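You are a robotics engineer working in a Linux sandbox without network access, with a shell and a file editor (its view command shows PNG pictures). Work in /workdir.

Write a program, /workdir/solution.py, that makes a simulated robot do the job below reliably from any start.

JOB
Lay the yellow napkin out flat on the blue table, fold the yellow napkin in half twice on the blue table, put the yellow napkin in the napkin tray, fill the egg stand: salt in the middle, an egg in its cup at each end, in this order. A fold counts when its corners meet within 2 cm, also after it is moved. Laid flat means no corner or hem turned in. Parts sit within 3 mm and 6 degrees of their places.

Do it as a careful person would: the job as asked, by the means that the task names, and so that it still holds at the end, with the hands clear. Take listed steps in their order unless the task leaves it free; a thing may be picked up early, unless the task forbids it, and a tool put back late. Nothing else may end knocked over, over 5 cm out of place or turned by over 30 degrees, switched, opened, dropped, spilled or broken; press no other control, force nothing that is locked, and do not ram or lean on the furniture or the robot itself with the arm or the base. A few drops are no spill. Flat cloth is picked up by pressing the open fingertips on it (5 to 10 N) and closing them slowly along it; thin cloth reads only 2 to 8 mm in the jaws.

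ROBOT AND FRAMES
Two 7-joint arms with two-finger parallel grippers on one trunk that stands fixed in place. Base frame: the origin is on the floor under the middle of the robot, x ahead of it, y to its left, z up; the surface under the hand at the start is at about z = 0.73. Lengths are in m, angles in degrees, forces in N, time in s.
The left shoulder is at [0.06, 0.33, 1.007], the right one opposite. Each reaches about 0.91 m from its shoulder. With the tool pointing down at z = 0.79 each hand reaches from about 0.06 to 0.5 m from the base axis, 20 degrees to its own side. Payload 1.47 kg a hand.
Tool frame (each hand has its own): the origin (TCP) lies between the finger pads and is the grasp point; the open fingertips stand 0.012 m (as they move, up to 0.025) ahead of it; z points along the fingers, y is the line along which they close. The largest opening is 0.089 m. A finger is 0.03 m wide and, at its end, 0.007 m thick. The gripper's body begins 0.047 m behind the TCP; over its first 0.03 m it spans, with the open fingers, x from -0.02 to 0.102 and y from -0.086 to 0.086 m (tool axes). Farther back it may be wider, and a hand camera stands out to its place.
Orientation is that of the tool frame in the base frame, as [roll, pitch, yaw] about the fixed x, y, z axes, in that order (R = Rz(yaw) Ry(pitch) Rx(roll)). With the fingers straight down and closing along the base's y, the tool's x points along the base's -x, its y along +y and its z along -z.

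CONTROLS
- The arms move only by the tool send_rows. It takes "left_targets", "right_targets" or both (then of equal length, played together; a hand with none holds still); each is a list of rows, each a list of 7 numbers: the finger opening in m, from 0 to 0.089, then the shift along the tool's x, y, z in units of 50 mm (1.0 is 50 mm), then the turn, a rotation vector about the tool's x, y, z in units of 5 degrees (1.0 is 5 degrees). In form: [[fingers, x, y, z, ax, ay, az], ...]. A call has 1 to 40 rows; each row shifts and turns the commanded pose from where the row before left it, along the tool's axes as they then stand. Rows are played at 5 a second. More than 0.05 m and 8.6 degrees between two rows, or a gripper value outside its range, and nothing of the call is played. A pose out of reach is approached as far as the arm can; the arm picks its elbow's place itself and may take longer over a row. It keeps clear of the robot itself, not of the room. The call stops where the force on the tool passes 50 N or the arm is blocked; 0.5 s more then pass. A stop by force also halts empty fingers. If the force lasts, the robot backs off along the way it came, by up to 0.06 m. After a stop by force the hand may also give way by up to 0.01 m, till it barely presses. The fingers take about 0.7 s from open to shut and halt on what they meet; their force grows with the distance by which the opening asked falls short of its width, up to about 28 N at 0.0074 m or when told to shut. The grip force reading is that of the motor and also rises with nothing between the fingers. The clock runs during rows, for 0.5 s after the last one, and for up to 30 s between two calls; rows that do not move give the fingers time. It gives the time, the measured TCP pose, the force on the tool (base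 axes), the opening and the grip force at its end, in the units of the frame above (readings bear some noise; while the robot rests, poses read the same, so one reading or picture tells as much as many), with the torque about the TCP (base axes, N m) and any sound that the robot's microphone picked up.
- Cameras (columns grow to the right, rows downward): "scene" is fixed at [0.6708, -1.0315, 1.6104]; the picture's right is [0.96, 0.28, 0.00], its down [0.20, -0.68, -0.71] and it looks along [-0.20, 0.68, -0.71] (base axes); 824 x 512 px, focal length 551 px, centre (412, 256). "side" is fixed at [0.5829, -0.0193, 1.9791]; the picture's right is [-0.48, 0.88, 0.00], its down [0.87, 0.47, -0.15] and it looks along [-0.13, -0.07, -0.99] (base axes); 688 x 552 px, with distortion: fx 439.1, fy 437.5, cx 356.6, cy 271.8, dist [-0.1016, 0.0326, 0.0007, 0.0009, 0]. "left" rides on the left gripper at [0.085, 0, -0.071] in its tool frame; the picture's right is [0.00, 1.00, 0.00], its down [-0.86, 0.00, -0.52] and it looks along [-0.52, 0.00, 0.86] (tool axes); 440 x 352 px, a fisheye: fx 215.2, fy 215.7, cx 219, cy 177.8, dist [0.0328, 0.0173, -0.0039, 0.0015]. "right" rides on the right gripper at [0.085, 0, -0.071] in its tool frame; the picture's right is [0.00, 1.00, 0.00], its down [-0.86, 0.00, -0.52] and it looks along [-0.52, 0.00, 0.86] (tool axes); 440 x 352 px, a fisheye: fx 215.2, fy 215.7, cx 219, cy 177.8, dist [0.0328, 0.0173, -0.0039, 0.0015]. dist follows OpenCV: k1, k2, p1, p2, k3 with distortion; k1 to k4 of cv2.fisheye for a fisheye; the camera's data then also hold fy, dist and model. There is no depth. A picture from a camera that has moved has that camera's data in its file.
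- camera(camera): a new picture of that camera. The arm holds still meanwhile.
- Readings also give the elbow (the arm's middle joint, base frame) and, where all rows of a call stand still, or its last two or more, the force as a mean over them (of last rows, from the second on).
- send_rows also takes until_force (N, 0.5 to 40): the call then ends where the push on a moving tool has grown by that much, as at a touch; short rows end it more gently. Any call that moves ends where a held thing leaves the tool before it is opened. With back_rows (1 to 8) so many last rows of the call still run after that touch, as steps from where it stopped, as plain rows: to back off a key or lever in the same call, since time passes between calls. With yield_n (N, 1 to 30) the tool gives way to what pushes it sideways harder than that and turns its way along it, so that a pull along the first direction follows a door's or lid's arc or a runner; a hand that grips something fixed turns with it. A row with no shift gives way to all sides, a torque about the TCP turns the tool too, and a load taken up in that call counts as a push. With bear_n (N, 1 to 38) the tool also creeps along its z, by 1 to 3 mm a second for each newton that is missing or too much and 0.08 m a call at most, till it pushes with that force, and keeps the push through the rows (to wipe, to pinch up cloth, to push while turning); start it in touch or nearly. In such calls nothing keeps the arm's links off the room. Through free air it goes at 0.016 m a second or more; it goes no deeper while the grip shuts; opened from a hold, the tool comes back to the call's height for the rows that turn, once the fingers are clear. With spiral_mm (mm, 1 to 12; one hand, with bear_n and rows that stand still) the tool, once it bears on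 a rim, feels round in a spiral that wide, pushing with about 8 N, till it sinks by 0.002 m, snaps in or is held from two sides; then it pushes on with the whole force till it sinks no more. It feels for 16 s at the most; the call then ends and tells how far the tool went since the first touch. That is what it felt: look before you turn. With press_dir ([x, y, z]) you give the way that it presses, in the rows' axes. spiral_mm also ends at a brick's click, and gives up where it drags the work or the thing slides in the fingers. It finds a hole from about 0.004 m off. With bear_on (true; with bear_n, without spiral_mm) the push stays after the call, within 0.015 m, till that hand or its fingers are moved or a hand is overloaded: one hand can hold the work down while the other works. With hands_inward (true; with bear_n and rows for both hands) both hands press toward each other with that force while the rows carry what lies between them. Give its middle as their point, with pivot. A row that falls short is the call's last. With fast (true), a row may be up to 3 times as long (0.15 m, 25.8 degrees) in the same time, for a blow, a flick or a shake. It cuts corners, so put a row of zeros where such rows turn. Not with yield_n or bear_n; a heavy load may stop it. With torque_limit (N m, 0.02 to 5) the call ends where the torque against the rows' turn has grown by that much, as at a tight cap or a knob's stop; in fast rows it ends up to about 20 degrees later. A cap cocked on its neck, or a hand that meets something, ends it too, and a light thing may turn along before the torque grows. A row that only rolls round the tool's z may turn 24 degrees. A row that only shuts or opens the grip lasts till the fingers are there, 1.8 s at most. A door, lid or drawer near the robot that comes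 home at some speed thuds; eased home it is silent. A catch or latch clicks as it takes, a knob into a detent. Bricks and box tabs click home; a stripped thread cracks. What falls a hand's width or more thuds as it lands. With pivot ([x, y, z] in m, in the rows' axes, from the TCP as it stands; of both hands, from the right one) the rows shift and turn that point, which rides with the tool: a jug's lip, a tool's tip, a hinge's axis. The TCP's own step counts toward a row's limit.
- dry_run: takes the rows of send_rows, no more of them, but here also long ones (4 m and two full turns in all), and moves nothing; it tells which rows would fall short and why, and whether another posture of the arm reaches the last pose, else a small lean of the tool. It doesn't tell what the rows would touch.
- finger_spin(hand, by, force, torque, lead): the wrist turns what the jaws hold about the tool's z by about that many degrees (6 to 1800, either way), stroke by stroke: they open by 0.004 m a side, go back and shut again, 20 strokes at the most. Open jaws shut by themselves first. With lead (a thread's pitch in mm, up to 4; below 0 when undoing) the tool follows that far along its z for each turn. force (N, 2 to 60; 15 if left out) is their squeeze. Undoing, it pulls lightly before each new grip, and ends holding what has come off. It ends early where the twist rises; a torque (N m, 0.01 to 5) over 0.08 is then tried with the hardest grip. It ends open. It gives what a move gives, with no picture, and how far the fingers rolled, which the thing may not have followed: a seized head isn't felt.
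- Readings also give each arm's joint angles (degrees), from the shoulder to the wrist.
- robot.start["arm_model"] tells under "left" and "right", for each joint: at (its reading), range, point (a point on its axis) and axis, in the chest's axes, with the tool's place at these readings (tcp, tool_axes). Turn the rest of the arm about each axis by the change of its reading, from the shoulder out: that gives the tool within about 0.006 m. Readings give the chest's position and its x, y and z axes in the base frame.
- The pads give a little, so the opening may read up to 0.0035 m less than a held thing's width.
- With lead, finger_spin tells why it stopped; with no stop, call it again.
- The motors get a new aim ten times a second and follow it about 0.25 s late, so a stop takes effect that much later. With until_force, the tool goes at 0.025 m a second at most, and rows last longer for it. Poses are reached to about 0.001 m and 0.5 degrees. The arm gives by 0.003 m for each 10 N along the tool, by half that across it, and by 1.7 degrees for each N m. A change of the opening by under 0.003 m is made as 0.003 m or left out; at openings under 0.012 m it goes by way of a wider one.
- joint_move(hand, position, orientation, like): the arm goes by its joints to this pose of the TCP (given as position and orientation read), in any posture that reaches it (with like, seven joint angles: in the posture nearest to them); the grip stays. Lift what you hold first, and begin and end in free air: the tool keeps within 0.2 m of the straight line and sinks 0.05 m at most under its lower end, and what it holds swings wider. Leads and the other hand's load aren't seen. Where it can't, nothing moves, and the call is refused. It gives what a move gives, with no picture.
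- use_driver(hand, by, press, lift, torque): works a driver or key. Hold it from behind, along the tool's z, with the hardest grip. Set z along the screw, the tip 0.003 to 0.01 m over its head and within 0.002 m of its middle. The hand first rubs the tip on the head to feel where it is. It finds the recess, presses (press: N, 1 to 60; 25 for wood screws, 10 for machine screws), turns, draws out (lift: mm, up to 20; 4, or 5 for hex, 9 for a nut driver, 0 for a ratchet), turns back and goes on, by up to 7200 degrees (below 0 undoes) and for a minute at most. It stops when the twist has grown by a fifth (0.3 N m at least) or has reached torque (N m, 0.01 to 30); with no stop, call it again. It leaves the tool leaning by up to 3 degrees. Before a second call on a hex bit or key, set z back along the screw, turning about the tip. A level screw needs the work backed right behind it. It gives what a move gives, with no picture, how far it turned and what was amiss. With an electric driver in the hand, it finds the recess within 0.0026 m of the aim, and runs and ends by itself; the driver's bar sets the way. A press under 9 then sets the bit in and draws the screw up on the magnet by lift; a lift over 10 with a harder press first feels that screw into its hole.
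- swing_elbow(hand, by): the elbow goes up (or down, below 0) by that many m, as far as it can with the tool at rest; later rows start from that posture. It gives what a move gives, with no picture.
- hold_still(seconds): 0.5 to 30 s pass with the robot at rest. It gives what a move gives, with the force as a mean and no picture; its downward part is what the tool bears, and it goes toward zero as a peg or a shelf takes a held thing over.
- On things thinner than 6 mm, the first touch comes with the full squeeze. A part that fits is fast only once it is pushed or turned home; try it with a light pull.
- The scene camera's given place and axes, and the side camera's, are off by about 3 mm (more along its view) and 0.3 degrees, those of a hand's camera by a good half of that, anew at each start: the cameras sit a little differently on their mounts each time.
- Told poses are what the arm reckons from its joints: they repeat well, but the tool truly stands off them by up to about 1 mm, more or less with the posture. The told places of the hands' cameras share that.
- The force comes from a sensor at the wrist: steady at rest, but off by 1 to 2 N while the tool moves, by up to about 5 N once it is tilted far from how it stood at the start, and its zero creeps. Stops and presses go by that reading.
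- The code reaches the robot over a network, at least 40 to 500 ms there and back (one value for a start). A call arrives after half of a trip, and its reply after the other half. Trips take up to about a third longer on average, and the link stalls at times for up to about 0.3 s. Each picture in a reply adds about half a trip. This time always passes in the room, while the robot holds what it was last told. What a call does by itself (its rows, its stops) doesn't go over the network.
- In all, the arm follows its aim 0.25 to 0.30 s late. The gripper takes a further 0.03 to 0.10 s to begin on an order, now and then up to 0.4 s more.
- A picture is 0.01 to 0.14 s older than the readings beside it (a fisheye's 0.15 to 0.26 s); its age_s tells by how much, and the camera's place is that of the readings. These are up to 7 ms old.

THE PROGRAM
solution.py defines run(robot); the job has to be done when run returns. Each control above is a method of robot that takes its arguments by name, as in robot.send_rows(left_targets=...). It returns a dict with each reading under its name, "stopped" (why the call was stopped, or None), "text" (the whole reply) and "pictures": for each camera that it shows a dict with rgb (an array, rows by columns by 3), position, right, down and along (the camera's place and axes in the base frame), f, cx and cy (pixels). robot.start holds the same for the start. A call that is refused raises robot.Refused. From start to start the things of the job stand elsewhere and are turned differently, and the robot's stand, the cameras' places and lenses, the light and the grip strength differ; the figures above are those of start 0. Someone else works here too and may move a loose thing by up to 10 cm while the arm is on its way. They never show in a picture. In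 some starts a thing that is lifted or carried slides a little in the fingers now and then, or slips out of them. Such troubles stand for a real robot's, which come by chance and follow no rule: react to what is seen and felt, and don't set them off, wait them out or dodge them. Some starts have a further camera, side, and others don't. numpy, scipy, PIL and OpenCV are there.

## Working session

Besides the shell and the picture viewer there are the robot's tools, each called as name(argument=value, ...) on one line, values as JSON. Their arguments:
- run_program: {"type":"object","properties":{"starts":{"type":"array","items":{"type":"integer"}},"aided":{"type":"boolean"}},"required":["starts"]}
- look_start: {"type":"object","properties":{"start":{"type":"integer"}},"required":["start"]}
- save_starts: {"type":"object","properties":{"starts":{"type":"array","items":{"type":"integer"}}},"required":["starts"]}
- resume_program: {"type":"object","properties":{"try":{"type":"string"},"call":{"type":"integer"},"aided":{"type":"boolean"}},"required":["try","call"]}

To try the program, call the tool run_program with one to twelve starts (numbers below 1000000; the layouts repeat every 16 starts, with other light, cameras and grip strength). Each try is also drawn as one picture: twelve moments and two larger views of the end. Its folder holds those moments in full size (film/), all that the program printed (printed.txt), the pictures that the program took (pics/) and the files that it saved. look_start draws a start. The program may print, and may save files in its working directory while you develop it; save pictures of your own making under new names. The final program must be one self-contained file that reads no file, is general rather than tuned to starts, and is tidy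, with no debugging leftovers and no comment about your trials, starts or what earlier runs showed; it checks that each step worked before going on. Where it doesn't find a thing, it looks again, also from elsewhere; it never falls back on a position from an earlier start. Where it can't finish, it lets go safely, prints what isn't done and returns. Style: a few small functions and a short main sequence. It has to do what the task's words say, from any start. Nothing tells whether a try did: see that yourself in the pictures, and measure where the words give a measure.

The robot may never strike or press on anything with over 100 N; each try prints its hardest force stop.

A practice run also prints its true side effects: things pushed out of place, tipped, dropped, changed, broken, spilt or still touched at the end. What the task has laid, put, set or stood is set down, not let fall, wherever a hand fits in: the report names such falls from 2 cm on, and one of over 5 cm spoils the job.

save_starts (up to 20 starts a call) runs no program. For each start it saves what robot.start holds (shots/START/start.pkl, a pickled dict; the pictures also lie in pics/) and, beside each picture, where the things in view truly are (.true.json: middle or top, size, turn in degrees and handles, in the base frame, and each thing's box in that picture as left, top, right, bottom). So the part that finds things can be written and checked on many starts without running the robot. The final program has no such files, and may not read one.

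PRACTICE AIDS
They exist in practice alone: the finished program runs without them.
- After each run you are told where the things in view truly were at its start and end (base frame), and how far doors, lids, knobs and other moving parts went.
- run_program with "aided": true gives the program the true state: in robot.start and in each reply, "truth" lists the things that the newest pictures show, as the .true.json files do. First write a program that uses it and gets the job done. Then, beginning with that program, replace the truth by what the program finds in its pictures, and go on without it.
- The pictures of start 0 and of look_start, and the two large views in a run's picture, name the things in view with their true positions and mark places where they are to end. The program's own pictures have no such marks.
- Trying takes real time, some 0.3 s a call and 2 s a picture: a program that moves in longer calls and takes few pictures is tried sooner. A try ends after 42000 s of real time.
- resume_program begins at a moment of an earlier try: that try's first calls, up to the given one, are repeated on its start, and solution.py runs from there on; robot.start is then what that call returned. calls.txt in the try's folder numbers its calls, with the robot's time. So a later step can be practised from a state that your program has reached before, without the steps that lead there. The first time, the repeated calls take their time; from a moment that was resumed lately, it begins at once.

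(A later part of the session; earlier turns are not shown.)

```bash
cd /workdir && cat src/d_things.py src/e_place.py
```

```text
# ---------------------------------------------------------------- finding the rigid things

BLOCKS = {'tray': (0.245, 0.245, 0.028), 'stand': (0.192, 0.068, 0.02), 'holder': (0.128, 0.056, 0.02)}
PROFILES = {                                              # (radius, height) from the foot up
    'cup': [(0.018, 0), (0.018, 0.008), (0.009, 0.014), (0.009, 0.019), (0.019, 0.026), (0.0235, 0.035), (0.025, 0.047)],
    'salt': [(0.014, 0), (0.0155, 0.002), (0.0155, 0.048), (0.011, 0.052), (0.011, 0.061)],
    'egg': [(0.021 * np.sin(t) * (1 + 0.1 * np.cos(t)), 0.028 * (1 - np.cos(t))) for t in np.linspace(0, np.pi, 21)]}
RADIUS = {'cup': 0.025, 'egg': 0.021, 'salt': 0.0155}
WIDEST = {'cup': 0.047, 'egg': 0.028, 'salt': 0.049}      # height of the outline that is seen from above
WAIST = {'cup': 0.045, 'egg': 0.025, 'salt': 0.038}       # where the pads take a thing
LYING_TILT = {'cup': 80, 'egg': 92, 'salt': 90}
SEATS = {('holder', 'egg'): TABLE + 0.004, ('stand', 'salt'): TABLE + 0.0105,
         ('stand', 'cup'): TABLE + 0.0105, ('stand', 'egg'): TABLE + 0.035}
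CIRCLE = np.array([heading(a) for a in range(0, 360, 4)])


def box(centre, size, yaw):
    a, b = heading(yaw) * size[0] / 2, heading(yaw + 90) * size[1] / 2
    return np.asarray(centre[:2]) + np.array([a + b, b - a, -a - b, a - b])


BODIES = {**{kind: np.array([at(r * way, z) for r, z in rings for way in CIRCLE[::3]]) for kind, rings in PROFILES.items()},
          **{kind: np.array([at(p, z) for p in box((0, 0), size, 0) for z in (0, size[2])]) for kind, size in BLOCKS.items()}}


def height(kind):
    return BODIES[kind][:, 2].max()


class Thing:
    """A thing's kind and the place of its waist. A lying thing's yaw is the way in which its top lies."""

    def __init__(self, kind, xy, yaw=0.0, foot=TABLE, lying=False):
        self.kind, self.xy, self.yaw, self.foot, self.lying = kind, np.array(xy, float), yaw, foot, lying

    def axes(self):
        return turn(UP, self.yaw) @ turn((0, 1, 0), LYING_TILT[self.kind] if self.lying else 0)

    def waist(self):
        return at(self.xy, self.foot + (RADIUS[self.kind] if self.lying else WAIST.get(self.kind, 0)))

    def body(self):
        return (BODIES[self.kind] - UP * WAIST.get(self.kind, 0)) @ self.axes().T + self.waist()

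    def top(self):
        return self.foot + (2 * RADIUS[self.kind] if self.lying else height(self.kind))

    def gap(self, points):
        """Distance of points on the table from this thing."""
        if self.kind in BLOCKS:
            return gap(box(self.xy, BLOCKS[self.kind], self.yaw), points)
        if self.lying:
            middle = self.xy + heading(self.yaw) * (height(self.kind) / 2 - WAIST[self.kind])
            return gap(box(middle, (height(self.kind), 2 * RADIUS[self.kind]), self.yaw), points)
        return np.linalg.norm(points - self.xy, axis=-1) - RADIUS[self.kind]


def gap(polygon, points):
    """Distance of points from a convex counterclockwise polygon; below 0 inside it."""
    edges = np.roll(polygon, -1, 0) - polygon
    offsets = np.asarray(points)[..., None, :] - polygon
    share = np.clip((offsets * edges).sum(-1) / (edges ** 2).sum(-1), 0, 1)
    distance = np.linalg.norm(offsets - share[..., None] * edges, axis=-1).min(-1)
    return np.where((cross(edges, offsets) > 0).all(-1), -distance, distance)


def ramp(value, low, high):
    return np.clip((value - low) / (high - low), 0, 1)


def likeness(view, kind):
    """How much each place in the view has this kind's colour, from 0 to 1."""
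    red, yellow, light = view.red, view.yellow, view.light
    brown = ramp(red, 0.1, 0.35) * ramp(yellow - 1.35 * red, 0.25, 0.05)
    pale = ramp(light, -0.55, -0.25) * ramp(red, 0.38, 0.28) * ramp(yellow, 0.45, 0.33)

    def with_gloss(blue):
        shine = cv2.morphologyEx(light, cv2.MORPH_TOPHAT, disc(5))
        return np.maximum(blue, ramp(shine, 0.15, 0.35) * ramp(red, 0.3, 0.2) * cv2.dilate(blue, disc(7)))
    return {'tray': lambda: brown * ramp(light, -1.6, -1.1) * ramp(yellow - red, -0.15, 0),
            'stand': lambda: brown * ramp(light, -0.1, -0.45),
            'egg': lambda: ramp(red, 0.2, 0.36) * ramp(yellow - red, 0.22, 0.1) * ramp(light, -0.65, -0.35),
            'holder': lambda: ramp(yellow, 0.04, 0.17) * ramp(light, -1.1, -0.8) * ramp(yellow - red, 0.25, 0.15),
            'salt': lambda: pale * ramp(red + yellow, 0.05, 0.2),
            'cup': lambda: with_gloss(ramp(-yellow, 0.03, 0.2) * ramp(light, -2.2, -1.7) * ramp(light, 0.1, -0.2))}[kind]()


def spot(view, colour, kind, allowed):
    """How well a patch of this colour has the kind's size and shape at best, and the thing at that place in the view."""
    shrink = lambda image: cv2.resize(image.astype(np.float32), None, fx=0.25, fy=0.25, interpolation=cv2.INTER_AREA)
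    xy, colour, allowed = shrink(view.xy), shrink(colour), shrink(allowed) > 0.5
    half = int(max(BLOCKS.get(kind, [0.05])) * 0.71 / (4 * view.cell)) + 4
    offsets = 4 * view.cell * (np.moveaxis(np.indices((2 * half + 1,) * 2), 0, -1) - half)
    choices = []
    for yaw in range(0, {'tray': 90, 'stand': 180, 'holder': 180}.get(kind, 1), 5):
        distance = Thing(kind, (0, 0), yaw).gap(offsets)
        inside, around = distance < 0, (distance > 0.006) & (distance < 0.016)
        score = allowed * cv2.filter2D(colour, -1, inside / inside.sum() - 0.6 * around / around.sum(), borderType=cv2.BORDER_CONSTANT)
        choices.append((score.max(), Thing(kind, xy.reshape(-1, 2)[score.argmax()], yaw)))
    return best(choices)


def climb(merit, start, steps):
    """The highest merit near these values, and the values that give it."""
    count = len(start)
    result = optimize.minimize(lambda v: -merit(start + v * steps), np.zeros(count), method='Nelder-Mead', options=dict(
        initial_simplex=np.r_[np.zeros((1, count)), np.eye(count)] - 0.25, xatol=0.03, fatol=1e-3))
    return -result.fun, start + result.x * steps


def normals(ring):
    along = np.roll(ring, -1, 0) - np.roll(ring, 1, 0)
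    return along[:, ::-1] * [1, -1] / np.linalg.norm(along, axis=1, keepdims=True)


def refine(view, colour, thing):
    """The thing shifted and turned till its silhouette lies on the colour's border, with the contrast there."""
    def placed(pose):
        return Thing(thing.kind, pose[:2], pose[2], thing.foot, thing.lying)

    def contrast(pose):
        ring = resample(view.silhouette(placed(pose).body()), 120)
        steps = normals(ring) * depth * np.array([0.3, 0.65, 1])[:, None, None]
        return np.mean(view.sample(colour, ring - steps) - view.sample(colour, ring + steps))
    pose = np.r_[thing.xy, thing.yaw]
    for depth in (0.009, 0.003):
        merit, pose = climb(contrast, pose, depth * np.array([0.5, 0.5, 400]))
    return merit, placed(pose)


def settle(view, colour, rough, others):
    """Turns a place in the view into one on the table, or in a hole of the holder or the stand."""
    def standing_on(foot):
        shift = (view.lens[:2] - rough.xy) * (foot + 0.6 * height(rough.kind) - view.z) / (view.lens[2] - view.z)
        return Thing(rough.kind, rough.xy + shift, rough.yaw, foot)
    seats = [(hole, SEATS[block.kind, rough.kind]) for block in others if (block.kind, rough.kind) in SEATS for hole in holes(block)]
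    foot = next((foot for hole, foot in seats if np.linalg.norm(standing_on(foot).xy - hole) < 0.018), TABLE)
    return refine(view, colour, standing_on(foot))[1]


def holes(block):
    return [block.xy + offset * heading(block.yaw % 180) for offset in {'holder': (-0.037, 0.037), 'stand': (0, -0.064, 0.064)}[block.kind]]


def find(view, kinds, allowed, known=()):
    """Finds these kinds one after the other, each in what the earlier ones leave unexplained."""
    found = list(known)
    napkin = morph(napkin_mask(view), cv2.MORPH_DILATE, 3)
    for kind in kinds:
        colour = likeness(view, kind) * ~napkin * (allowed | (kind != 'tray'))
        rest = colour.copy()
        for other in found:
            if (other.kind, kind) not in SEATS and not ({kind, other.kind} == {'egg', 'cup'} and other.foot > TABLE):
                rest[view.covered(view.silhouette(other.body()), 0.003)] = 0
        match, thing = spot(view, rest, kind, allowed)
        if match > (0.2 if kind == 'stand' else 0.3):
            found.append(settle(view, rest if kind == 'salt' else colour, thing, found))
    return found[len(known):]


def colour_planes(view):
    return np.stack([2 * view.red, 2 * view.yellow, view.light])


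def fit_outline(view, ring, pose):
    """Lays a closed outline onto the view's edges; gives how much of it lies on them, and its x, y and yaw."""
    ring, outward = ring @ [1, 1j], normals(ring) @ [1, 1j]
    grid = np.mgrid[-1:1:13j, -1:1:13j, -1:1:7j].reshape(3, -1).T
    for blur, reach, swing in ((0.002, 0.014, 45), (0.001, 0.004, 12), (0.0007, 0.0015, 4)):
        size = blur / view.cell
        slopes = sum(way * size * ndimage.gaussian_filter(colour_planes(view), (0, size, size), order) for way, order in ((1, (0, 1, 0)), (1j, (0, 0, 1))))
        slopes *= ~morph(view.light < -3.5, cv2.MORPH_DILATE, round(3 * size) + 3)
        poses = pose + grid * (reach, reach, swing)
        spin = np.exp(1j * np.radians(poses[:, 2:]))
        cells = np.round(((poses[:, :2] - view.origin) @ [[1], [1j]] + spin * ring) / view.cell)
        across = (slopes[:, cells.real.astype(int), cells.imag.astype(int)] / (spin * outward)).real
        merit = np.tanh(np.linalg.norm(across, axis=0) / 0.14).mean(1)
        pose = poses[merit.argmax()]
    return merit.max(), pose


def fit_circle(pic, xy, z, radius):
    """How clearly a level circle shows near this place, and its centre."""
    view = Overhead(pic, xy, 0.06, z, 0.0005)
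    merit, pose = fit_outline(view, radius * CIRCLE, np.r_[xy, 0])
    rings = (radius + np.arange(-0.004, 0.003, 0.0005))[:, None, None] * CIRCLE
    sharpness = lambda centre: sum((np.diff(view.sample(plane, centre + rings).mean(1)) ** 2).sum() for plane in colour_planes(view))
    return merit, climb(sharpness, pose[:2], 0.0015)[1]


def fit_from_above(pic, rough, floor):
    """The thing fitted closely, standing where it was seen or lying on this floor, with the merit of the fit."""
    kind, lowered = rough.kind, height(rough.kind) / 2 - WAIST[rough.kind]
    merit, centre = fit_circle(pic, rough.xy, rough.foot + WIDEST[kind], RADIUS[kind])
    choices = [(merit + 0.06, Thing(kind, centre, foot=rough.foot))]
    view = Overhead(pic, rough.xy, 0.06, floor + RADIUS[kind] + 0.002, 0.0005)
    side = np.array(PROFILES[kind])[:, ::-1] - (height(kind) / 2, 0)
    for yaw in range(0, 360, 90):
        merit, pose = fit_outline(view, resample(np.r_[side * (1, -1), side[::-1]], 90), np.r_[rough.xy, yaw])
        choices.append((merit, Thing(kind, pose[:2] - lowered * heading(pose[2]), pose[2], floor, lying=True)))
    return best(choices)


def table_edges(pic):
    """The x of the table's front edge and the y of its left edge."""
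    view = Overhead(pic, (0.5, 0.1), np.array([0.35, 0.5]), cell=0.002)
    blue, napkin = (np.abs(view.red + view.yellow) < 0.16) & (view.light > -0.8), morph(napkin_mask(view), cv2.MORPH_DILATE, 1)
    labels, count = ndimage.label(morph(blue, cv2.MORPH_OPEN, 2) | napkin)
    if count == 0:
        raise Failed('the blue table is not in view')
    table = (labels == np.bincount(labels[labels > 0]).argmax()) & (morph(blue, cv2.MORPH_OPEN, 7) | napkin)
    front = np.percentile(table.argmax(0)[table.any(0)], 40)
    left = np.percentile((table.shape[1] - 1 - table[:, ::-1].argmax(1))[table.any(1)], 80)
    return view.origin + view.cell * np.array([front + 3, left])


# ---------------------------------------------------------------- the table and what stands on it

SMALL = ['stand', 'holder', 'egg', 'egg', 'cup', 'cup', 'salt']
CLEAR = 0.865                                             # TCP height that passes over everything


def eye(xy, height, yaw):
    """The pose from which a hand's camera sees a place clear of its own fingers."""
    return at(xy + heading(yaw) * (0.085 - 0.27 * height), TABLE + height - 0.071), down(yaw), OPEN


class Table:
    """The table's front and left edges, and the rigid things on it."""

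    def __init__(self, arms):
        arms.travel({h: ((0.33, 0.27 * SIDE[h], 1.08), down(0), OPEN) for h in HANDS})
        self.front, self.left = table_edges(arms.picture('left'))
        self.things = []
        self.survey(arms, {'left': SMALL, 'right': ['tray']})

    def spot(self, from_front, from_left):
        return np.array([self.front + from_front, self.left - from_left])

    def all(self, kind):
        return [t for t in self.things if t.kind == kind]

    def one(self, kind):
        return self.all(kind)[0]

    def on_top(self, xy):
        return (xy[..., 0] > self.front - 0.005) & (xy[..., 0] < self.front + 0.55) & (np.abs(self.left - 0.51 - xy[..., 1]) < 0.5)

    def survey(self, arms, wanted):
        """Finds the kinds wanted of each hand's camera, from further places if need be."""
        middles = {'left': self.spot(0.18, 0.23), 'right': self.spot(0.23, 0.76)}
        for shift, yaw in (((0, 0), 0), ((0.02, 0), 90), ((-0.04, 0.08), 45), ((0.04, 0.14), 135)):
            arms.travel({h: eye(middles[h] + np.multiply(shift, (1, -SIDE[h])), 0.4, yaw * SIDE[h]) for h in wanted})
            for hand, kinds in wanted.items():
                view = Overhead(arms.picture(hand), middles[hand], 0.34)
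                self.things = [t for t in self.things if t.kind not in kinds]
                self.things += find(view, kinds, self.on_top(view.xy), self.things)
            wanted = {h: kinds for h, kinds in wanted.items() if any(len(self.all(k)) < kinds.count(k) for k in kinds)}
            if not wanted:
                return
        raise Failed('not everything was found on the table')

    def room(self, xy, skip=None):
        """Free table around these places."""
        return np.min([t.gap(xy) for t in self.things if t is not skip], 0)

    def leeway(self, points, skip=()):
        """How near these points in space come to the things, or to the cabinet at the table's left end."""
        beside = lambda t: np.abs(t.gap(points[:, :2]) + 0.003) - 0.003 if t.kind == 'tray' else t.gap(points[:, :2])
        gaps = [np.maximum(beside(t), points[:, 2] - t.top()) for t in self.things if t not in skip]
        return np.min([*gaps, np.maximum(self.left - points[:, 1], points[:, 2] - 0.9)])

    def floor(self, xy, margin, skip=()):
        """The height of what lies under these places, or within the margin of them."""
        return np.max([np.where(t.gap(xy) < margin, t.top(), TABLE) for t in self.things if t not in skip], 0)


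class Patch:
    """A square of table for the napkin, with its own axes: away from the robot, and to the left."""

    def __init__(self, centre, yaw):
        self.centre, self.yaw = np.asarray(centre), yaw
        self.away, self.left = heading(yaw), heading(yaw + 90)
        self.corners = box(centre, (CLOTH, CLOTH), yaw)

    def point(self, away, left):
        return self.centre + away * self.away + left * self.left


def choose_patch(table):
    """The best place for the open napkin between the things that have to stay."""
    centres = table.spot(0, 0) + np.mgrid[0.175:0.28:0.01, -0.58:-0.36:0.005].reshape(2, -1).T
    fixed = np.concatenate([resample(box(t.xy, BLOCKS[t.kind], t.yaw), 40) for t in table.things if t.kind in BLOCKS])
    loose = np.array([t.xy for t in table.things if t.kind not in BLOCKS])
    choices = []
    for yaw in range(-16, 17, 4):
        outside = lambda points: np.abs((points - centres[:, None]) @ np.c_[heading(yaw), heading(yaw + 90)]).max(-1) - CLOTH / 2
        depth = box((0, 0), (CLOTH, CLOTH), yaw)[:, 0].max()
        room, edge = outside(fixed).min(1), centres[:, 0] - depth - table.front
        merit = (np.minimum(room, 0.02) + 0.2 * np.minimum(room, 0.05) + np.minimum(edge, 0.02) - 0.0002 * abs(yaw)
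                 - 0.002 * (outside(loose) < 0.06).sum(1) - 0.15 * np.maximum(0, centres[:, 0] + depth - 0.68))
        choices.append((merit.max(), Patch(centres[merit.argmax()], yaw)))
    return best(choices)[1]


# ---------------------------------------------------------------- moving cups, eggs and salt

DEPTH = {'cup': 0.009, 'egg': 0.018, 'salt': 0.017}       # of a thing's waist ahead of the TCP
SQUEEZE = 0.006
RIMS = {'salt': (TABLE + 0.02, 0.0165), 'cup': (TABLE + 0.02, 0.019), 'egg': (TABLE + 0.0575, 0.025)}     # of what takes each
PROBES = np.array([(0, 0, 0), (1.6, 0, 0), (-1.6, 0, 0), (0, 1.4, 0), (0, -1.4, 0), (3.2, 0, 0), (-3.2, 0, 0)]) / 1000


def rise(arms):
    return {'left': (at(arms.position('left'), max(CLEAR, arms.position('left')[2])),)}


def look_down(arms, xy, yaw=180):
    """A picture from the left camera, right above this place."""
    p = at(xy + 0.085 * heading(yaw), CLEAR)
    arms.travel(rise(arms), {'left': (p, reaching('left', p, yaw), 0.02)}, {})
    return arms.picture('left')


def find_rim(arms, table, kind, index, yaw=180):
    """The middle of the hole or cup in the stand that is to take this kind; looks for the stand anew if it is not there."""
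    for attempt in range(3):
        stand = table.one('stand')
        hole = holes(stand)[index]
        merit, centre = fit_circle(look_down(arms, hole, yaw), hole, *RIMS[kind])
        log('rim', kind, index, merit, (centre - hole) * 1000)
        if merit > 0.68:
            stand.xy += centre - hole
            return centre
        table.survey(arms, {'left': SMALL})
    raise Failed(f'the place for the {kind} in the egg stand is not to be seen')


def calibrate(arms, table):
    """Finds how the left camera sits on its mount: its error turns with the hand, the stand does not."""
    first, second = (find_rim(arms, table, 'salt', 0, yaw) for yaw in (90, 270))
    if np.linalg.norm(second - first) < 0.014:
        arms.lens_offset['left'] += down(90).T @ at(second - first, 0) / 2
    log('lens', arms.lens_offset['left'] * 1000)


def locate(arms, table, thing):
    """Fits a thing closely from right above it, following it if it has moved; False if it is not seen."""
    others, loose = [t for t in table.things if t is not thing], [t for t in table.things if t.kind in RADIUS]
    for attempt in range(4):
        aim, pic = thing.xy, look_down(arms, thing.xy)
        view = Overhead(pic, aim, 0.2, thing.waist()[2])
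        guesses = [thing] + find(view, [thing.kind], table.on_top(view.xy) & (np.linalg.norm(view.xy - aim, axis=-1) < 0.15), others)
        merit, found = best(fit_from_above(pic, guess, table.floor(guess.xy, 0, loose)) for guess in guesses)
        note_things(arms, view, [found], merit)
        vars(thing).update(vars(found))
        if np.linalg.norm(thing.xy - aim) < 0.009:
            return merit > 0.5
    return False


def still_there(arms, thing):
    view = Overhead(arms.picture('left'), thing.xy, 0.09, thing.waist()[2])
    contrast, seen = refine(view, likeness(view, thing.kind), thing)
    log('still', contrast, (seen.xy - thing.xy) * 1000)
    return contrast > 0.15 and np.linalg.norm(seen.xy - thing.xy) < 0.008


def grasp_pose(thing, yaw, lean=0):
    """The left hand's pose for a thing, leaning over its top by so much if it lies."""
    axes = reaching('left', thing.waist() + UP * 0.02, yaw) @ turn((0, 1, 0), -lean)
    return thing.waist() + axes @ (0.006 * (lean > 0 and thing.kind == 'egg'), 0, -DEPTH[thing.kind]), axes


def grasp_yaw(table, thing, skip=None):
    """The yaw at which the left hand has the most room at a thing."""
    beneath = [t for t in table.things if t is skip or t.gap(thing.xy) < 0]

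    def merit(yaw):
        p, axes = grasp_pose(thing, yaw)
        return min(0.02, table.leeway(hand_points(p, axes, 2 * RADIUS[thing.kind] + 0.022), beneath)) - 0.05 * abs(axes[2, 1]) - 2e-5 * abs(yaw - 135)
    return max([yaw for yaw in thing.yaw % 180 + np.array([0, 180]) if yaw < 325] if thing.lying else range(30, 271, 15), key=merit)


class Hold:
    """A thing in the left hand, and the hand's pose in that thing's own axes."""

    def __init__(self, arms, thing):
        hand = arms.axes('left')
        offset = hand.T @ (arms.position('left') - thing.waist()) * (1, 0, 1)
        self.arms, self.thing, self.axes = arms, thing, thing.axes().T @ hand
        self.offset, self.body = self.axes @ offset, (thing.body() - thing.waist()) @ hand - offset

    def pose(self, goal):
        return goal.waist() + goal.axes() @ self.offset, goal.axes() @ self.axes

    def firm(self):
        return abs(self.arms.width('left') - 2 * RADIUS[self.thing.kind]) < SQUEEZE - 0.0017


def release(arms, thing):
    """Lets a thing slide out of the fingers before they open wide and rise."""
    arms.move({'left': (None, None, arms.width('left') + 0.003), 'rows': 2}, {'rows': 4},
              {'left': (None, None, 2 * RADIUS[thing.kind] + 0.015)}, {'rows': 2},
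              {'left': (arms.position('left') + UP * 0.03,), 'step': 0.015}, rise(arms))


def hover(arms, thing, p, axes):
    arms.move({'left': (at(p, CLEAR), axes)},
              {'left': (at(p, max(0.82, thing.top() + 0.035)), None, 2 * RADIUS[thing.kind] + 0.022)}, {'rows': 2})


def grasp(arms, thing, p, axes):
    """Comes down round a thing and takes it; None if the fingers meet something on the way or do not hold it."""
    arms.move({'left': (p, axes)}, {'rows': 1}, step=0.005, until_force=6)
    if arms.position('left')[2] < p[2] + (0.02 if thing.lying else 0.005):
        arms.move({'left': (None, None, 2 * RADIUS[thing.kind] - SQUEEZE)})
        hold = Hold(arms, thing)
        log('picked', thing.kind, arms.width('left'), arms.state['left_grasp_force'], arms.position('left') - p)
        if hold.firm():
            return hold
    release(arms, thing)


def pick(arms, table, thing, lean=0):
    """Looks closely and takes a thing; None if that fails."""
    for attempt in range(3):
        if not locate(arms, table, thing):
            return None
        yaw = (thing.yaw + 180) % 360 if lean and thing.lying else grasp_yaw(table, thing)
        pose = grasp_pose(thing, yaw, lean * thing.lying)
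        hover(arms, thing, *pose)
        if still_there(arms, thing):
            thing.yaw = thing.yaw if thing.lying else yaw
            return grasp(arms, thing, *pose)


def carry(arms, table, hold, goal):
    """Takes what is held to just above the goal, no higher than the things on the way demand."""
    start, end = (pack('left', *pose, arms.grip['left']) for pose in ((arms.position('left'), arms.axes('left')), hold.pose(goal)))
    poses = [unpack(v) for v in np.linspace(start, end, 6 + int(np.linalg.norm((end - start)[:3]) / 0.02))]
    bodies = [np.r_[p + hold.body @ axes.T, hand_points(p, axes, opening)] for p, axes, opening in poses]
    lifts = [(table.floor(body[:, :2], 0.012, [hold.thing]) + 0.017 - body[:, 2]).max() for body in bodies]
    lifts = ndimage.maximum_filter1d(np.maximum(lifts, 0.008), 3)
    arms.move(*({'left': (p + UP * lift, axes)} for (p, axes, _), lift in zip(poses, lifts)), step=0.025)


def lower(arms, hold, goal, shift):
    """Lowers what is held till it touches; gives how high above the goal that was."""
    p, axes = hold.pose(goal)
    p = p + axes @ shift
    arms.move({'left': (at(p, arms.position('left')[2] + 0.003 * shift.any()), axes)}, {'rows': 1})
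    arms.move({'left': (p - UP * 0.012,)}, step=0.0025, until_force=3)
    log('lower', goal.kind, shift * 1000, (arms.position('left') - p) * 1000, arms.width('left'))
    return arms.position('left')[2] - p[2]


def put(arms, table, hold, goal):
    """Sets down what is held. If it does not go into its hole, after some feeling about, it is set aside instead."""
    snug = goal.foot > TABLE and goal.kind != 'egg'
    slack, high = 0.005 if snug else 0.018, np.inf
    carry(arms, table, hold, goal)
    for shift in PROBES if snug else PROBES[:1]:
        if hold.firm() and high > slack:
            high = lower(arms, hold, goal, shift)
    held = hold.firm()
    if held and goal.foot > TABLE and not -0.006 < high < slack:
        put(arms, table, hold, spare_place(table, hold.thing))
        return False
    if held:
        vars(hold.thing).update(vars(goal))
    release(arms, goal)
    return held


def free_spot(table, merit):
    """The place on the table that the left hand reaches with the most merit."""
    grid = np.mgrid[table.front + 0.04:0.68:0.01, table.left - 0.55:table.left - 0.06:0.01].reshape(2, -1).T
    return grid[np.argmax(merit(grid) + in_reach('left', np.c_[grid, np.full(len(grid), 0.78)], down(0)))]


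def spare_place(table, thing, patch=None):
    """Somewhere to leave a thing as it is: a standing egg in its holder, the rest on free table outside the patch."""
    if thing.kind == 'egg' and not thing.lying:
        hole = max(holes(table.one('holder')), key=lambda xy: min(t.gap(xy) for t in table.all('egg') if t is not thing))
        place = Thing('egg', hole, foot=SEATS['holder', 'egg'])
    else:
        def merit(xy):
            room = np.minimum(table.room(xy, thing), gap(patch.corners, xy) - 0.03 if patch else 1)
            return np.minimum(room, 0.06) - 0.01 * np.linalg.norm(xy - thing.xy, axis=1)
        place = Thing(thing.kind, free_spot(table, merit), thing.yaw, lying=thing.lying)
    if not place.lying:
        place.yaw = grasp_yaw(table, place, thing)
    return place


def clear_patch(arms, table, patch):
    """Sets aside what stands in the napkin's way."""
    for attempt in range(10):
        thing = next((t for t in table.things if t.kind in RADIUS and t.foot == TABLE and gap(patch.corners, t.xy) < 0.06), None)
        if thing is None:
            return
        hold = pick(arms, table, thing)
        if hold:
            put(arms, table, hold, spare_place(table, thing, patch))
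        table.survey(arms, {'left': SMALL})
    raise Failed('the table is not clear for the napkin')


def bench(table, thing):
    """A place with room for the hand to lean both ways over a thing that lies with its top away from the robot."""
    def merit(xy):
        room = np.min([table.room(xy + (x, y), thing) for x in np.linspace(-0.1, 0.1, 5) for y in (-0.04, 0, 0.04)], 0)
        reached = in_reach('left', np.c_[xy + (0.01, 0), np.full(len(xy), 0.77)], down(180) @ turn((0, 1, 0), -30))
        room = np.minimum(room, xy[:, 0] - table.front - 0.04)
        return np.minimum(room, 0.04) - 0.02 * np.linalg.norm(xy - thing.xy, axis=1) + reached * (xy[:, 1] < table.left - 0.11)
    return free_spot(table, merit)


def take_upright(arms, table, thing):
    """Takes a thing so that it can be set upright. One that lies is laid on free table and taken with a leaning hand."""
    hold = pick(arms, table, thing)
    if hold and thing.lying:
        hold = put(arms, table, hold, Thing(thing.kind, bench(table, thing), lying=True)) and pick(arms, table, thing, lean=30)
        if hold and thing.kind != 'egg':
            hold = put(arms, table, hold, Thing(thing.kind, thing.xy)) and pick(arms, table, thing)
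    return hold


def sits(arms, kind, rim):
    """Whether a thing of this kind shows at this place in the stand, and whether it sits squarely there."""
    pic, z = look_down(arms, rim), SEATS['stand', kind] + WIDEST[kind]
    view = Overhead(pic, rim, 0.04, z)
    merit, centre = fit_circle(pic, rim, z, RADIUS[kind])
    there = view.sample(likeness(view, kind), rim + 0.7 * RADIUS[kind] * CIRCLE).mean() > 0.35
    log('sits', kind, there, merit, (centre - rim) * 1000, seated(arms))
    return there, there and merit > 0.8 and np.linalg.norm(centre - rim) < 0.003


def lift_out(arms, table, egg):
    """Takes a leaning egg from its cup, with the fingertips above the rim, and leaves it on free table."""
    p, axes = grasp_pose(egg, egg.yaw)
    hover(arms, egg, p, axes)
    hold = grasp(arms, egg, p + UP * 0.0075, axes)
    if not hold:
        raise Failed('an egg leans in its cup')
    put(arms, table, hold, Thing('egg', bench(table, egg), egg.yaw))


def seat(arms, table, kind, index):
    """Brings a thing of this kind to its place in the stand and looks at whether it sits there."""
    rim, stand = find_rim(arms, table, kind, index), table.one('stand')
    choose = max if index == 2 else min
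    thing = choose(table.all(kind), key=lambda t: np.linalg.norm(t.xy - holes(stand)[1]))
    hold = take_upright(arms, table, thing)
    if not hold:
        return False
    put(arms, table, hold, Thing(kind, rim, stand.yaw % 180 - 90 * thing.lying, SEATS['stand', kind]))
    there, square = sits(arms, kind, rim)
    if there:
        vars(thing).update(vars(Thing(kind, rim, stand.yaw % 180 + 90, SEATS['stand', kind])))
    if there and not square and kind == 'egg':
        lift_out(arms, table, thing)
    return square


def fill_stand(arms, table):
    arms.travel({'right': aside('right', (0, table.left - 0.4))})
    table.survey(arms, {'left': SMALL})
    for kind, index in (('salt', 0), ('cup', 1), ('cup', 2), ('egg', 1), ('egg', 2)):
        for attempt in range(5):
            done = seat(arms, table, kind, index)
            log('SEAT', kind, index, done, seated(arms))
            if done:
                break
            table.survey(arms, {'left': ['stand'] + [kind] * SMALL.count(kind)})
        else:
            raise Failed(f'the {kind} is not in its place in the egg stand')
```

```bash
cd /workdir && for s in 104 106; do echo "=== $s"; grep -v 'changed by as much' runs/052_start$s/log.txt | cut -c1-260 | tail -42; done
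```

```text
=== 104
  38.5 SHORT {'left': [0.016, 0.128, 0.228]} ["left hand out of reach, approached as far as the arm can: row 1 (row 1: the arm would meet the robot's body; short by 0.005 m and 2.0 degrees)"]
  47.1 SHORT {'left': [0.103, 0.128, 0.147]} ["left hand out of reach, approached as far as the arm can: row 5 (row 5: the arm would meet the robot's body; short by 0.027 m and 17.0 degrees)"]
  47.1 seen 6 cup [0.3803, 0.049] 0.730  0 0.720 err [-0.7, -2.0]
  50.0 SHORT {'left': [0.017, 0.129, 0.192]} ['left hand out of reach, approached as far as the arm can: row 1 (row 1: joint 7 at its end (1 is at the shoulder); short by 0.015 m and 7.0 degrees)']
  50.0 still 0.744 [0.388, -0.1193]
  53.3 SHORT {'left': [0.017, 0.129, 0.228]} ["left hand out of reach, approached as far as the arm can: row 1 (row 1: the arm would meet the robot's body; short by 0.005 m and 2.0 degrees)"]
  61.8 SHORT {'left': [0.103, 0.128, 0.148]} ["left hand out of reach, approached as far as the arm can: row 5 (row 5: the arm would meet the robot's body; short by 0.027 m and 17.0 degrees)"]
  61.8 seen 7 cup [0.3807, 0.049] 0.730  0 0.727 err [-0.3, -2.0]
  64.2 SHORT {'left': [0.017, 0.129, 0.193]} ['left hand out of reach, approached as far as the arm can: row 1 (row 1: joint 7 at its end (1 is at the shoulder); short by 0.015 m and 7.0 degrees)']
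  64.2 still 0.756 [0.4472, -0.1925]
  66.8 SHORT {'left': [0.016, 0.129, 0.228]} ["left hand out of reach, approached as far as the arm can: row 1 (row 1: the arm would meet the robot's body; short by 0.004 m and 2.0 degrees)"]
  75.7 SHORT {'left': [0.102, 0.128, 0.147]} ["left hand out of reach, approached as far as the arm can: row 5 (row 5: the arm would meet the robot's body; short by 0.027 m and 17.0 degrees)"]
  75.7 seen 8 cup [0.3805, 0.0489] 0.730  0 0.728 err [-0.5, -2.1]
  78.7 SHORT {'left': [0.016, 0.129, 0.192]} ['left hand out of reach, approached as far as the arm can: row 1 (row 1: joint 7 at its end (1 is at the shoulder); short by 0.015 m and 7.0 degrees)']
  78.7 still 0.751 [0.4227, -0.0564]
  82.0 SHORT {'left': [0.016, 0.129, 0.227]} ["left hand out of reach, approached as far as the arm can: row 1 (row 1: the arm would meet the robot's body; short by 0.005 m and 2.0 degrees)"]
  91.3 SHORT {'left': [0.102, 0.128, 0.147]} ["left hand out of reach, approached as far as the arm can: row 5 (row 5: the arm would meet the robot's body; short by 0.027 m and 17.0 degrees)"]
  91.3 seen 9 cup [0.3805, 0.0491] 0.730  0 0.727 err [-0.5, -1.9]
  93.4 SHORT {'left': [0.016, 0.129, 0.192]} ['left hand out of reach, approached as far as the arm can: row 1 (row 1: joint 7 at its end (1 is at the shoulder); short by 0.015 m and 7.0 degrees)']
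  93.4 still 0.747 [0.4437, -0.0001]
  96.8 SHORT {'left': [0.016, 0.129, 0.228]} ["left hand out of reach, approached as far as the arm can: row 1 (row 1: the arm would meet the robot's body; short by 0.005 m and 2.0 degrees)"]
 105.4 SHORT {'left': [0.102, 0.128, 0.148]} ["left hand out of reach, approached as far as the arm can: row 5 (row 5: the arm would meet the robot's body; short by 0.027 m and 17.0 degrees)"]
 105.4 seen 10 cup [0.3806, 0.049] 0.730  0 0.729 err [-0.4, -2.0]
 108.3 SHORT {'left': [0.017, 0.129, 0.193]} ['left hand out of reach, approached as far as the arm can: row 1 (row 1: joint 7 at its end (1 is at the shoulder); short by 0.015 m and 7.0 degrees)']
 108.3 still 0.736 [0.3022, -0.3722]
 110.9 SHORT {'left': [0.017, 0.129, 0.229]} ["left hand out of reach, approached as far as the arm can: row 1 (row 1: the arm would meet the robot's body; short by 0.005 m and 2.0 degrees)"]
 119.9 SHORT {'left': [0.103, 0.128, 0.147]} ["left hand out of reach, approached as far as the arm can: row 5 (row 5: the arm would meet the robot's body; short by 0.027 m and 17.0 degrees)"]
 119.9 seen 11 cup [0.3801, 0.0491] 0.730  0 0.734 err [-0.9, -1.9]
 123.0 SHORT {'left': [0.017, 0.128, 0.192]} ['left hand out of reach, approached as far as the arm can: row 1 (row 1: joint 7 at its end (1 is at the shoulder); short by 0.015 m and 7.0 degrees)']
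 123.0 still 0.747 [0.7612, 0.0272]
 126.3 SHORT {'left': [0.017, 0.128, 0.228]} ["left hand out of reach, approached as far as the arm can: row 1 (row 1: the arm would meet the robot's body; short by 0.005 m and 2.0 degrees)"]
 135.1 SHORT {'left': [0.102, 0.128, 0.147]} ["left hand out of reach, approached as far as the arm can: row 5 (row 5: the arm would meet the robot's body; short by 0.027 m and 17.0 degrees)"]
 135.1 seen 12 cup [0.3806, 0.0491] 0.730  0 0.726 err [-0.4, -1.9]
 137.8 SHORT {'left': [0.016, 0.129, 0.192]} ['left hand out of reach, approached as far as the arm can: row 1 (row 1: joint 7 at its end (1 is at the shoulder); short by 0.015 m and 7.0 degrees)']
 137.8 still 0.739 [0.2783, -0.1586]
 141.1 SHORT {'left': [0.016, 0.129, 0.228]} ["left hand out of reach, approached as far as the arm can: row 1 (row 1: the arm would meet the robot's body; short by 0.005 m and 2.0 degrees)"]
 149.8 SHORT {'left': [0.101, 0.129, 0.147]} ["left hand out of reach, approached as far as the arm can: row 5 (row 5: the arm would meet the robot's body; short by 0.027 m and 17.0 degrees)"]
 149.8 seen 13 cup [0.3806, 0.0492] 0.730  0 0.733 err [-0.4, -1.8]
 152.8 SHORT {'left': [0.016, 0.129, 0.193]} ['left hand out of reach, approached as far as the arm can: row 1 (row 1: joint 7 at its end (1 is at the shoulder); short by 0.015 m and 7.0 degrees)']
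 152.8 still 0.752 [0.448, -0.3267]
 156.3 SHORT {'left': [0.016, 0.129, 0.228]} ["left hand out of reach, approached as far as the arm can: row 1 (row 1: the arm would meet the robot's body; short by 0.005 m and 2.0 degrees)"]
 161.9     clear_patch(arms, table, patch)     ~~~~~~~~~~~^^^^^^^^^^^^^^^^^^^^   File "solution.py", line 793, in clear_patch     raise Failed('the table is not clear for the napkin') <run_path>.Failed: the table is not clear for the napkin 
=== 106
 285.8 tips [[0.6993, -0.0316, 0.7392], [0.6989, -0.3317, 0.7362]] [0.0015, 0.0015]
 285.8 forces [-0.2, 0.4, 0.1] [0.4, 0.0, -0.3] [-0.05, 0.01, -0.01] [0.01, 0.06, -0.01] [0.0013, 0.0009, 0.0013] [0.0008, -0.0002, 0.0012]
 287.1 opened [-0.0001, 0.0003, 0.0002] [0.0001, -0.0005, 0.0001] [-0.6, 0.1, 0.2] [0.4, -0.2, -0.2]
 291.8 view 11 1.030 [0.334, 0.336, 0.334, 0.337] [21.0, 2.0, 3.0, 4.0] own=[[0.708, -0.344, 0.742], [0.705, -0.019, 0.736], [0.38, -0.005, 0.735], [0.402, -0.314, 0.743]] top=0.747 open=0.98
 291.8 quad [[0.375, -0.3412], [0.7089, -0.3438], [0.7091, -0.008], [0.375, -0.0041]]
 291.8 joints [36, -19, -2, 121, -1, 78, 124] [11, 5, 3, 93, 0, 82, 104]
 291.8 FLAT
 291.8 SLIDE 0.011 [0.017, -0.0077]
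 303.8 TRUTH slid apart 471 own=[[0.724, -0.349, 0.742], [0.719, -0.027, 0.733], [0.395, -0.012, 0.735], [0.417, -0.321, 0.743]] top=0.743 open=0.97
 306.2 view 12 1.026 [0.333, 0.338, 0.333, 0.335] [22.0, 0.0, 6.0, 3.0] own=[[0.724, -0.349, 0.742], [0.719, -0.027, 0.733], [0.395, -0.012, 0.735], [0.417, -0.321, 0.743]] top=0.743 open=0.97
 306.2 quad [[0.3911, -0.3486], [0.724, -0.3518], [0.724, -0.014], [0.391, -0.014]]
 306.2 joints [37, -19, -3, 121, -1, 78, 124] [12, 5, 2, 93, 0, 82, 104]
 309.0 corners [0.392, -0.013] [0.3941, -0.3371] expected [[0.391, -0.014], [0.3911, -0.3486]]
 309.0 FOLD out 0.040 lane [0.3705, -0.182] 0 span 0.288
 309.0 TRUTH before apart 471 own=[[0.724, -0.349, 0.742], [0.719, -0.027, 0.733], [0.395, -0.012, 0.735], [0.417, -0.321, 0.743]] top=0.743 open=0.97
 319.3 pinch [('l', [0.418, -0.031], 270, [0.0, 0.0]), ('r', [0.42, -0.319], -270, [0.0, 0.0])] [0.0019, 0.0019] [0.0019, 0.0019]
 322.8 TRUTH hung apart 457 own=[[0.335, -0.358, 0.741], [0.343, -0.034, 0.743], [0.329, -0.026, 1.055], [0.33, -0.336, 1.057]] top=1.057 open=0.08
 322.8 hung [-0.1, 0.6, 0.6] [0.7, -0.4, -0.3]
 324.2 stretched 0.286 [0.0019, 0.0019]
 329.5 corners [0.4065, -0.0201] [0.4045, -0.3539] expected [[0.4005, -0.0211], [0.4005, -0.3429]]
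 329.5 TRUTH look apart 347 own=[[0.403, -0.353, 0.731], [0.414, -0.029, 0.738], [0.482, -0.024, 0.81], [0.481, -0.335, 0.811]] top=0.811 open=0.5
 332.5 tips [[0.4247, -0.0438, 0.7477], [0.4235, -0.3299, 0.7479]] [0.0019, 0.0019]
 332.5 forces [-0.2, 0.7, 0.3] [0.7, -0.3, -0.4] [-0.1, -0.05, 0.01] [0.03, 0.08, 0.0] [-0.0007, 0.0005, -0.0003] [-0.0001, 0.0001, -0.0001]
 333.8 opened [0.0001, -0.0002, 0.0002] [0.0002, -0.0004, -0.0001] [0.0, 0.5, 0.0] [0.6, 0.0, -0.2]
 335.6 TRUTH released apart 327 own=[[0.395, -0.356, 0.731], [0.413, -0.03, 0.738], [0.398, -0.032, 0.743], [0.418, -0.341, 0.746]] top=0.746 open=0.49
 337.7 view 15 0.505 [0.165, 0.342, 0.158, 0.338] [0.0, 3.0, 4.0, 7.0] own=[[0.395, -0.356, 0.731], [0.413, -0.03, 0.738], [0.398, -0.032, 0.743], [0.418, -0.341, 0.746]] top=0.746 open=0.49
 337.7 quad [[0.3995, -0.3581], [0.564, -0.3622], [0.564, -0.02], [0.406, -0.02]]
 337.7 joints [34, -19, -1, 121, 0, 78, 123] [8, 5, 6, 93, -1, 82, 104]
 337.7 HALF 0.009 [0.1646, 0.3422, 0.158, 0.3382] [0.0003, 0.0029, 0.0037, 0.0072]
 337.7 SLIDE -85 [0.0818, 0.0081]
 353.0 TRUTH slid apart 322 own=[[0.385, -0.112, 0.731], [0.703, -0.065, 0.738], [0.701, -0.056, 0.744], [0.404, -0.133, 0.746]] top=0.746 open=0.5
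 356.5 view 16 0.508 [0.165, 0.34, 0.165, 0.334] [1.0, 5.0, 7.0, 6.0] own=[[0.385, -0.112, 0.731], [0.703, -0.065, 0.738], [0.701, -0.056, 0.744], [0.404, -0.133, 0.746]] top=0.746 open=0.5
 356.5 quad [[0.3839, -0.1202], [0.4099, -0.2827], [0.7441, -0.2195], [0.7124, -0.0579]]
 356.5 joints [23, -19, 9, 121, 3, 78, 120] [25, 5, -12, 93, 1, 82, 102]
 356.5 over [-0.0147, -0.0465]
 356.5 OVERHANG -11.124 [0.3695, -0.182] [[0.3842, -0.1201], [0.416, -0.2817], [0.7441, -0.2195], [0.7124, -0.0579]]
 368.4 TRUTH slid apart 324 own=[[0.345, -0.092, 0.719], [0.668, -0.111, 0.738], [0.668, -0.102, 0.744], [0.357, -0.12, 0.739]] top=0.744 open=0.49
 371.3 view 17 0.494 [0.168, 0.471, 0.291, 0.249] [3.0, 3.0, 154.0, 0.0] own=[[0.345, -0.092, 0.719], [0.668, -0.111, 0.738], [0.668, -0.102, 0.744], [0.357, -0.12, 0.739]] top=0.744 open=0.49
 371.3 quad [[0.3442, -0.098], [0.3599, -0.2652], [0.8311, -0.2707], [0.5933, -0.103]]
 371.3 joints [22, -19, 10, 120, 3, 78, 120] [29, 5, -16, 92, 2, 82, 103]
 371.3 QUARTER 0.303 [0.168, 0.4713, 0.291, 0.2492] [0.003, 0.0027, 0.1536, 0.0]
 371.3     stow(arms, table, patch, fold_napkin(arms, table, patch))                              ~~~~~~~~~~~^^^^^^^^^^^^^^^^^^^^   File "solution.py", line 1628, in fold_napkin     raise Failed('the napkin is not folded neatly') <run_path>.Failed: the napkin 
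```

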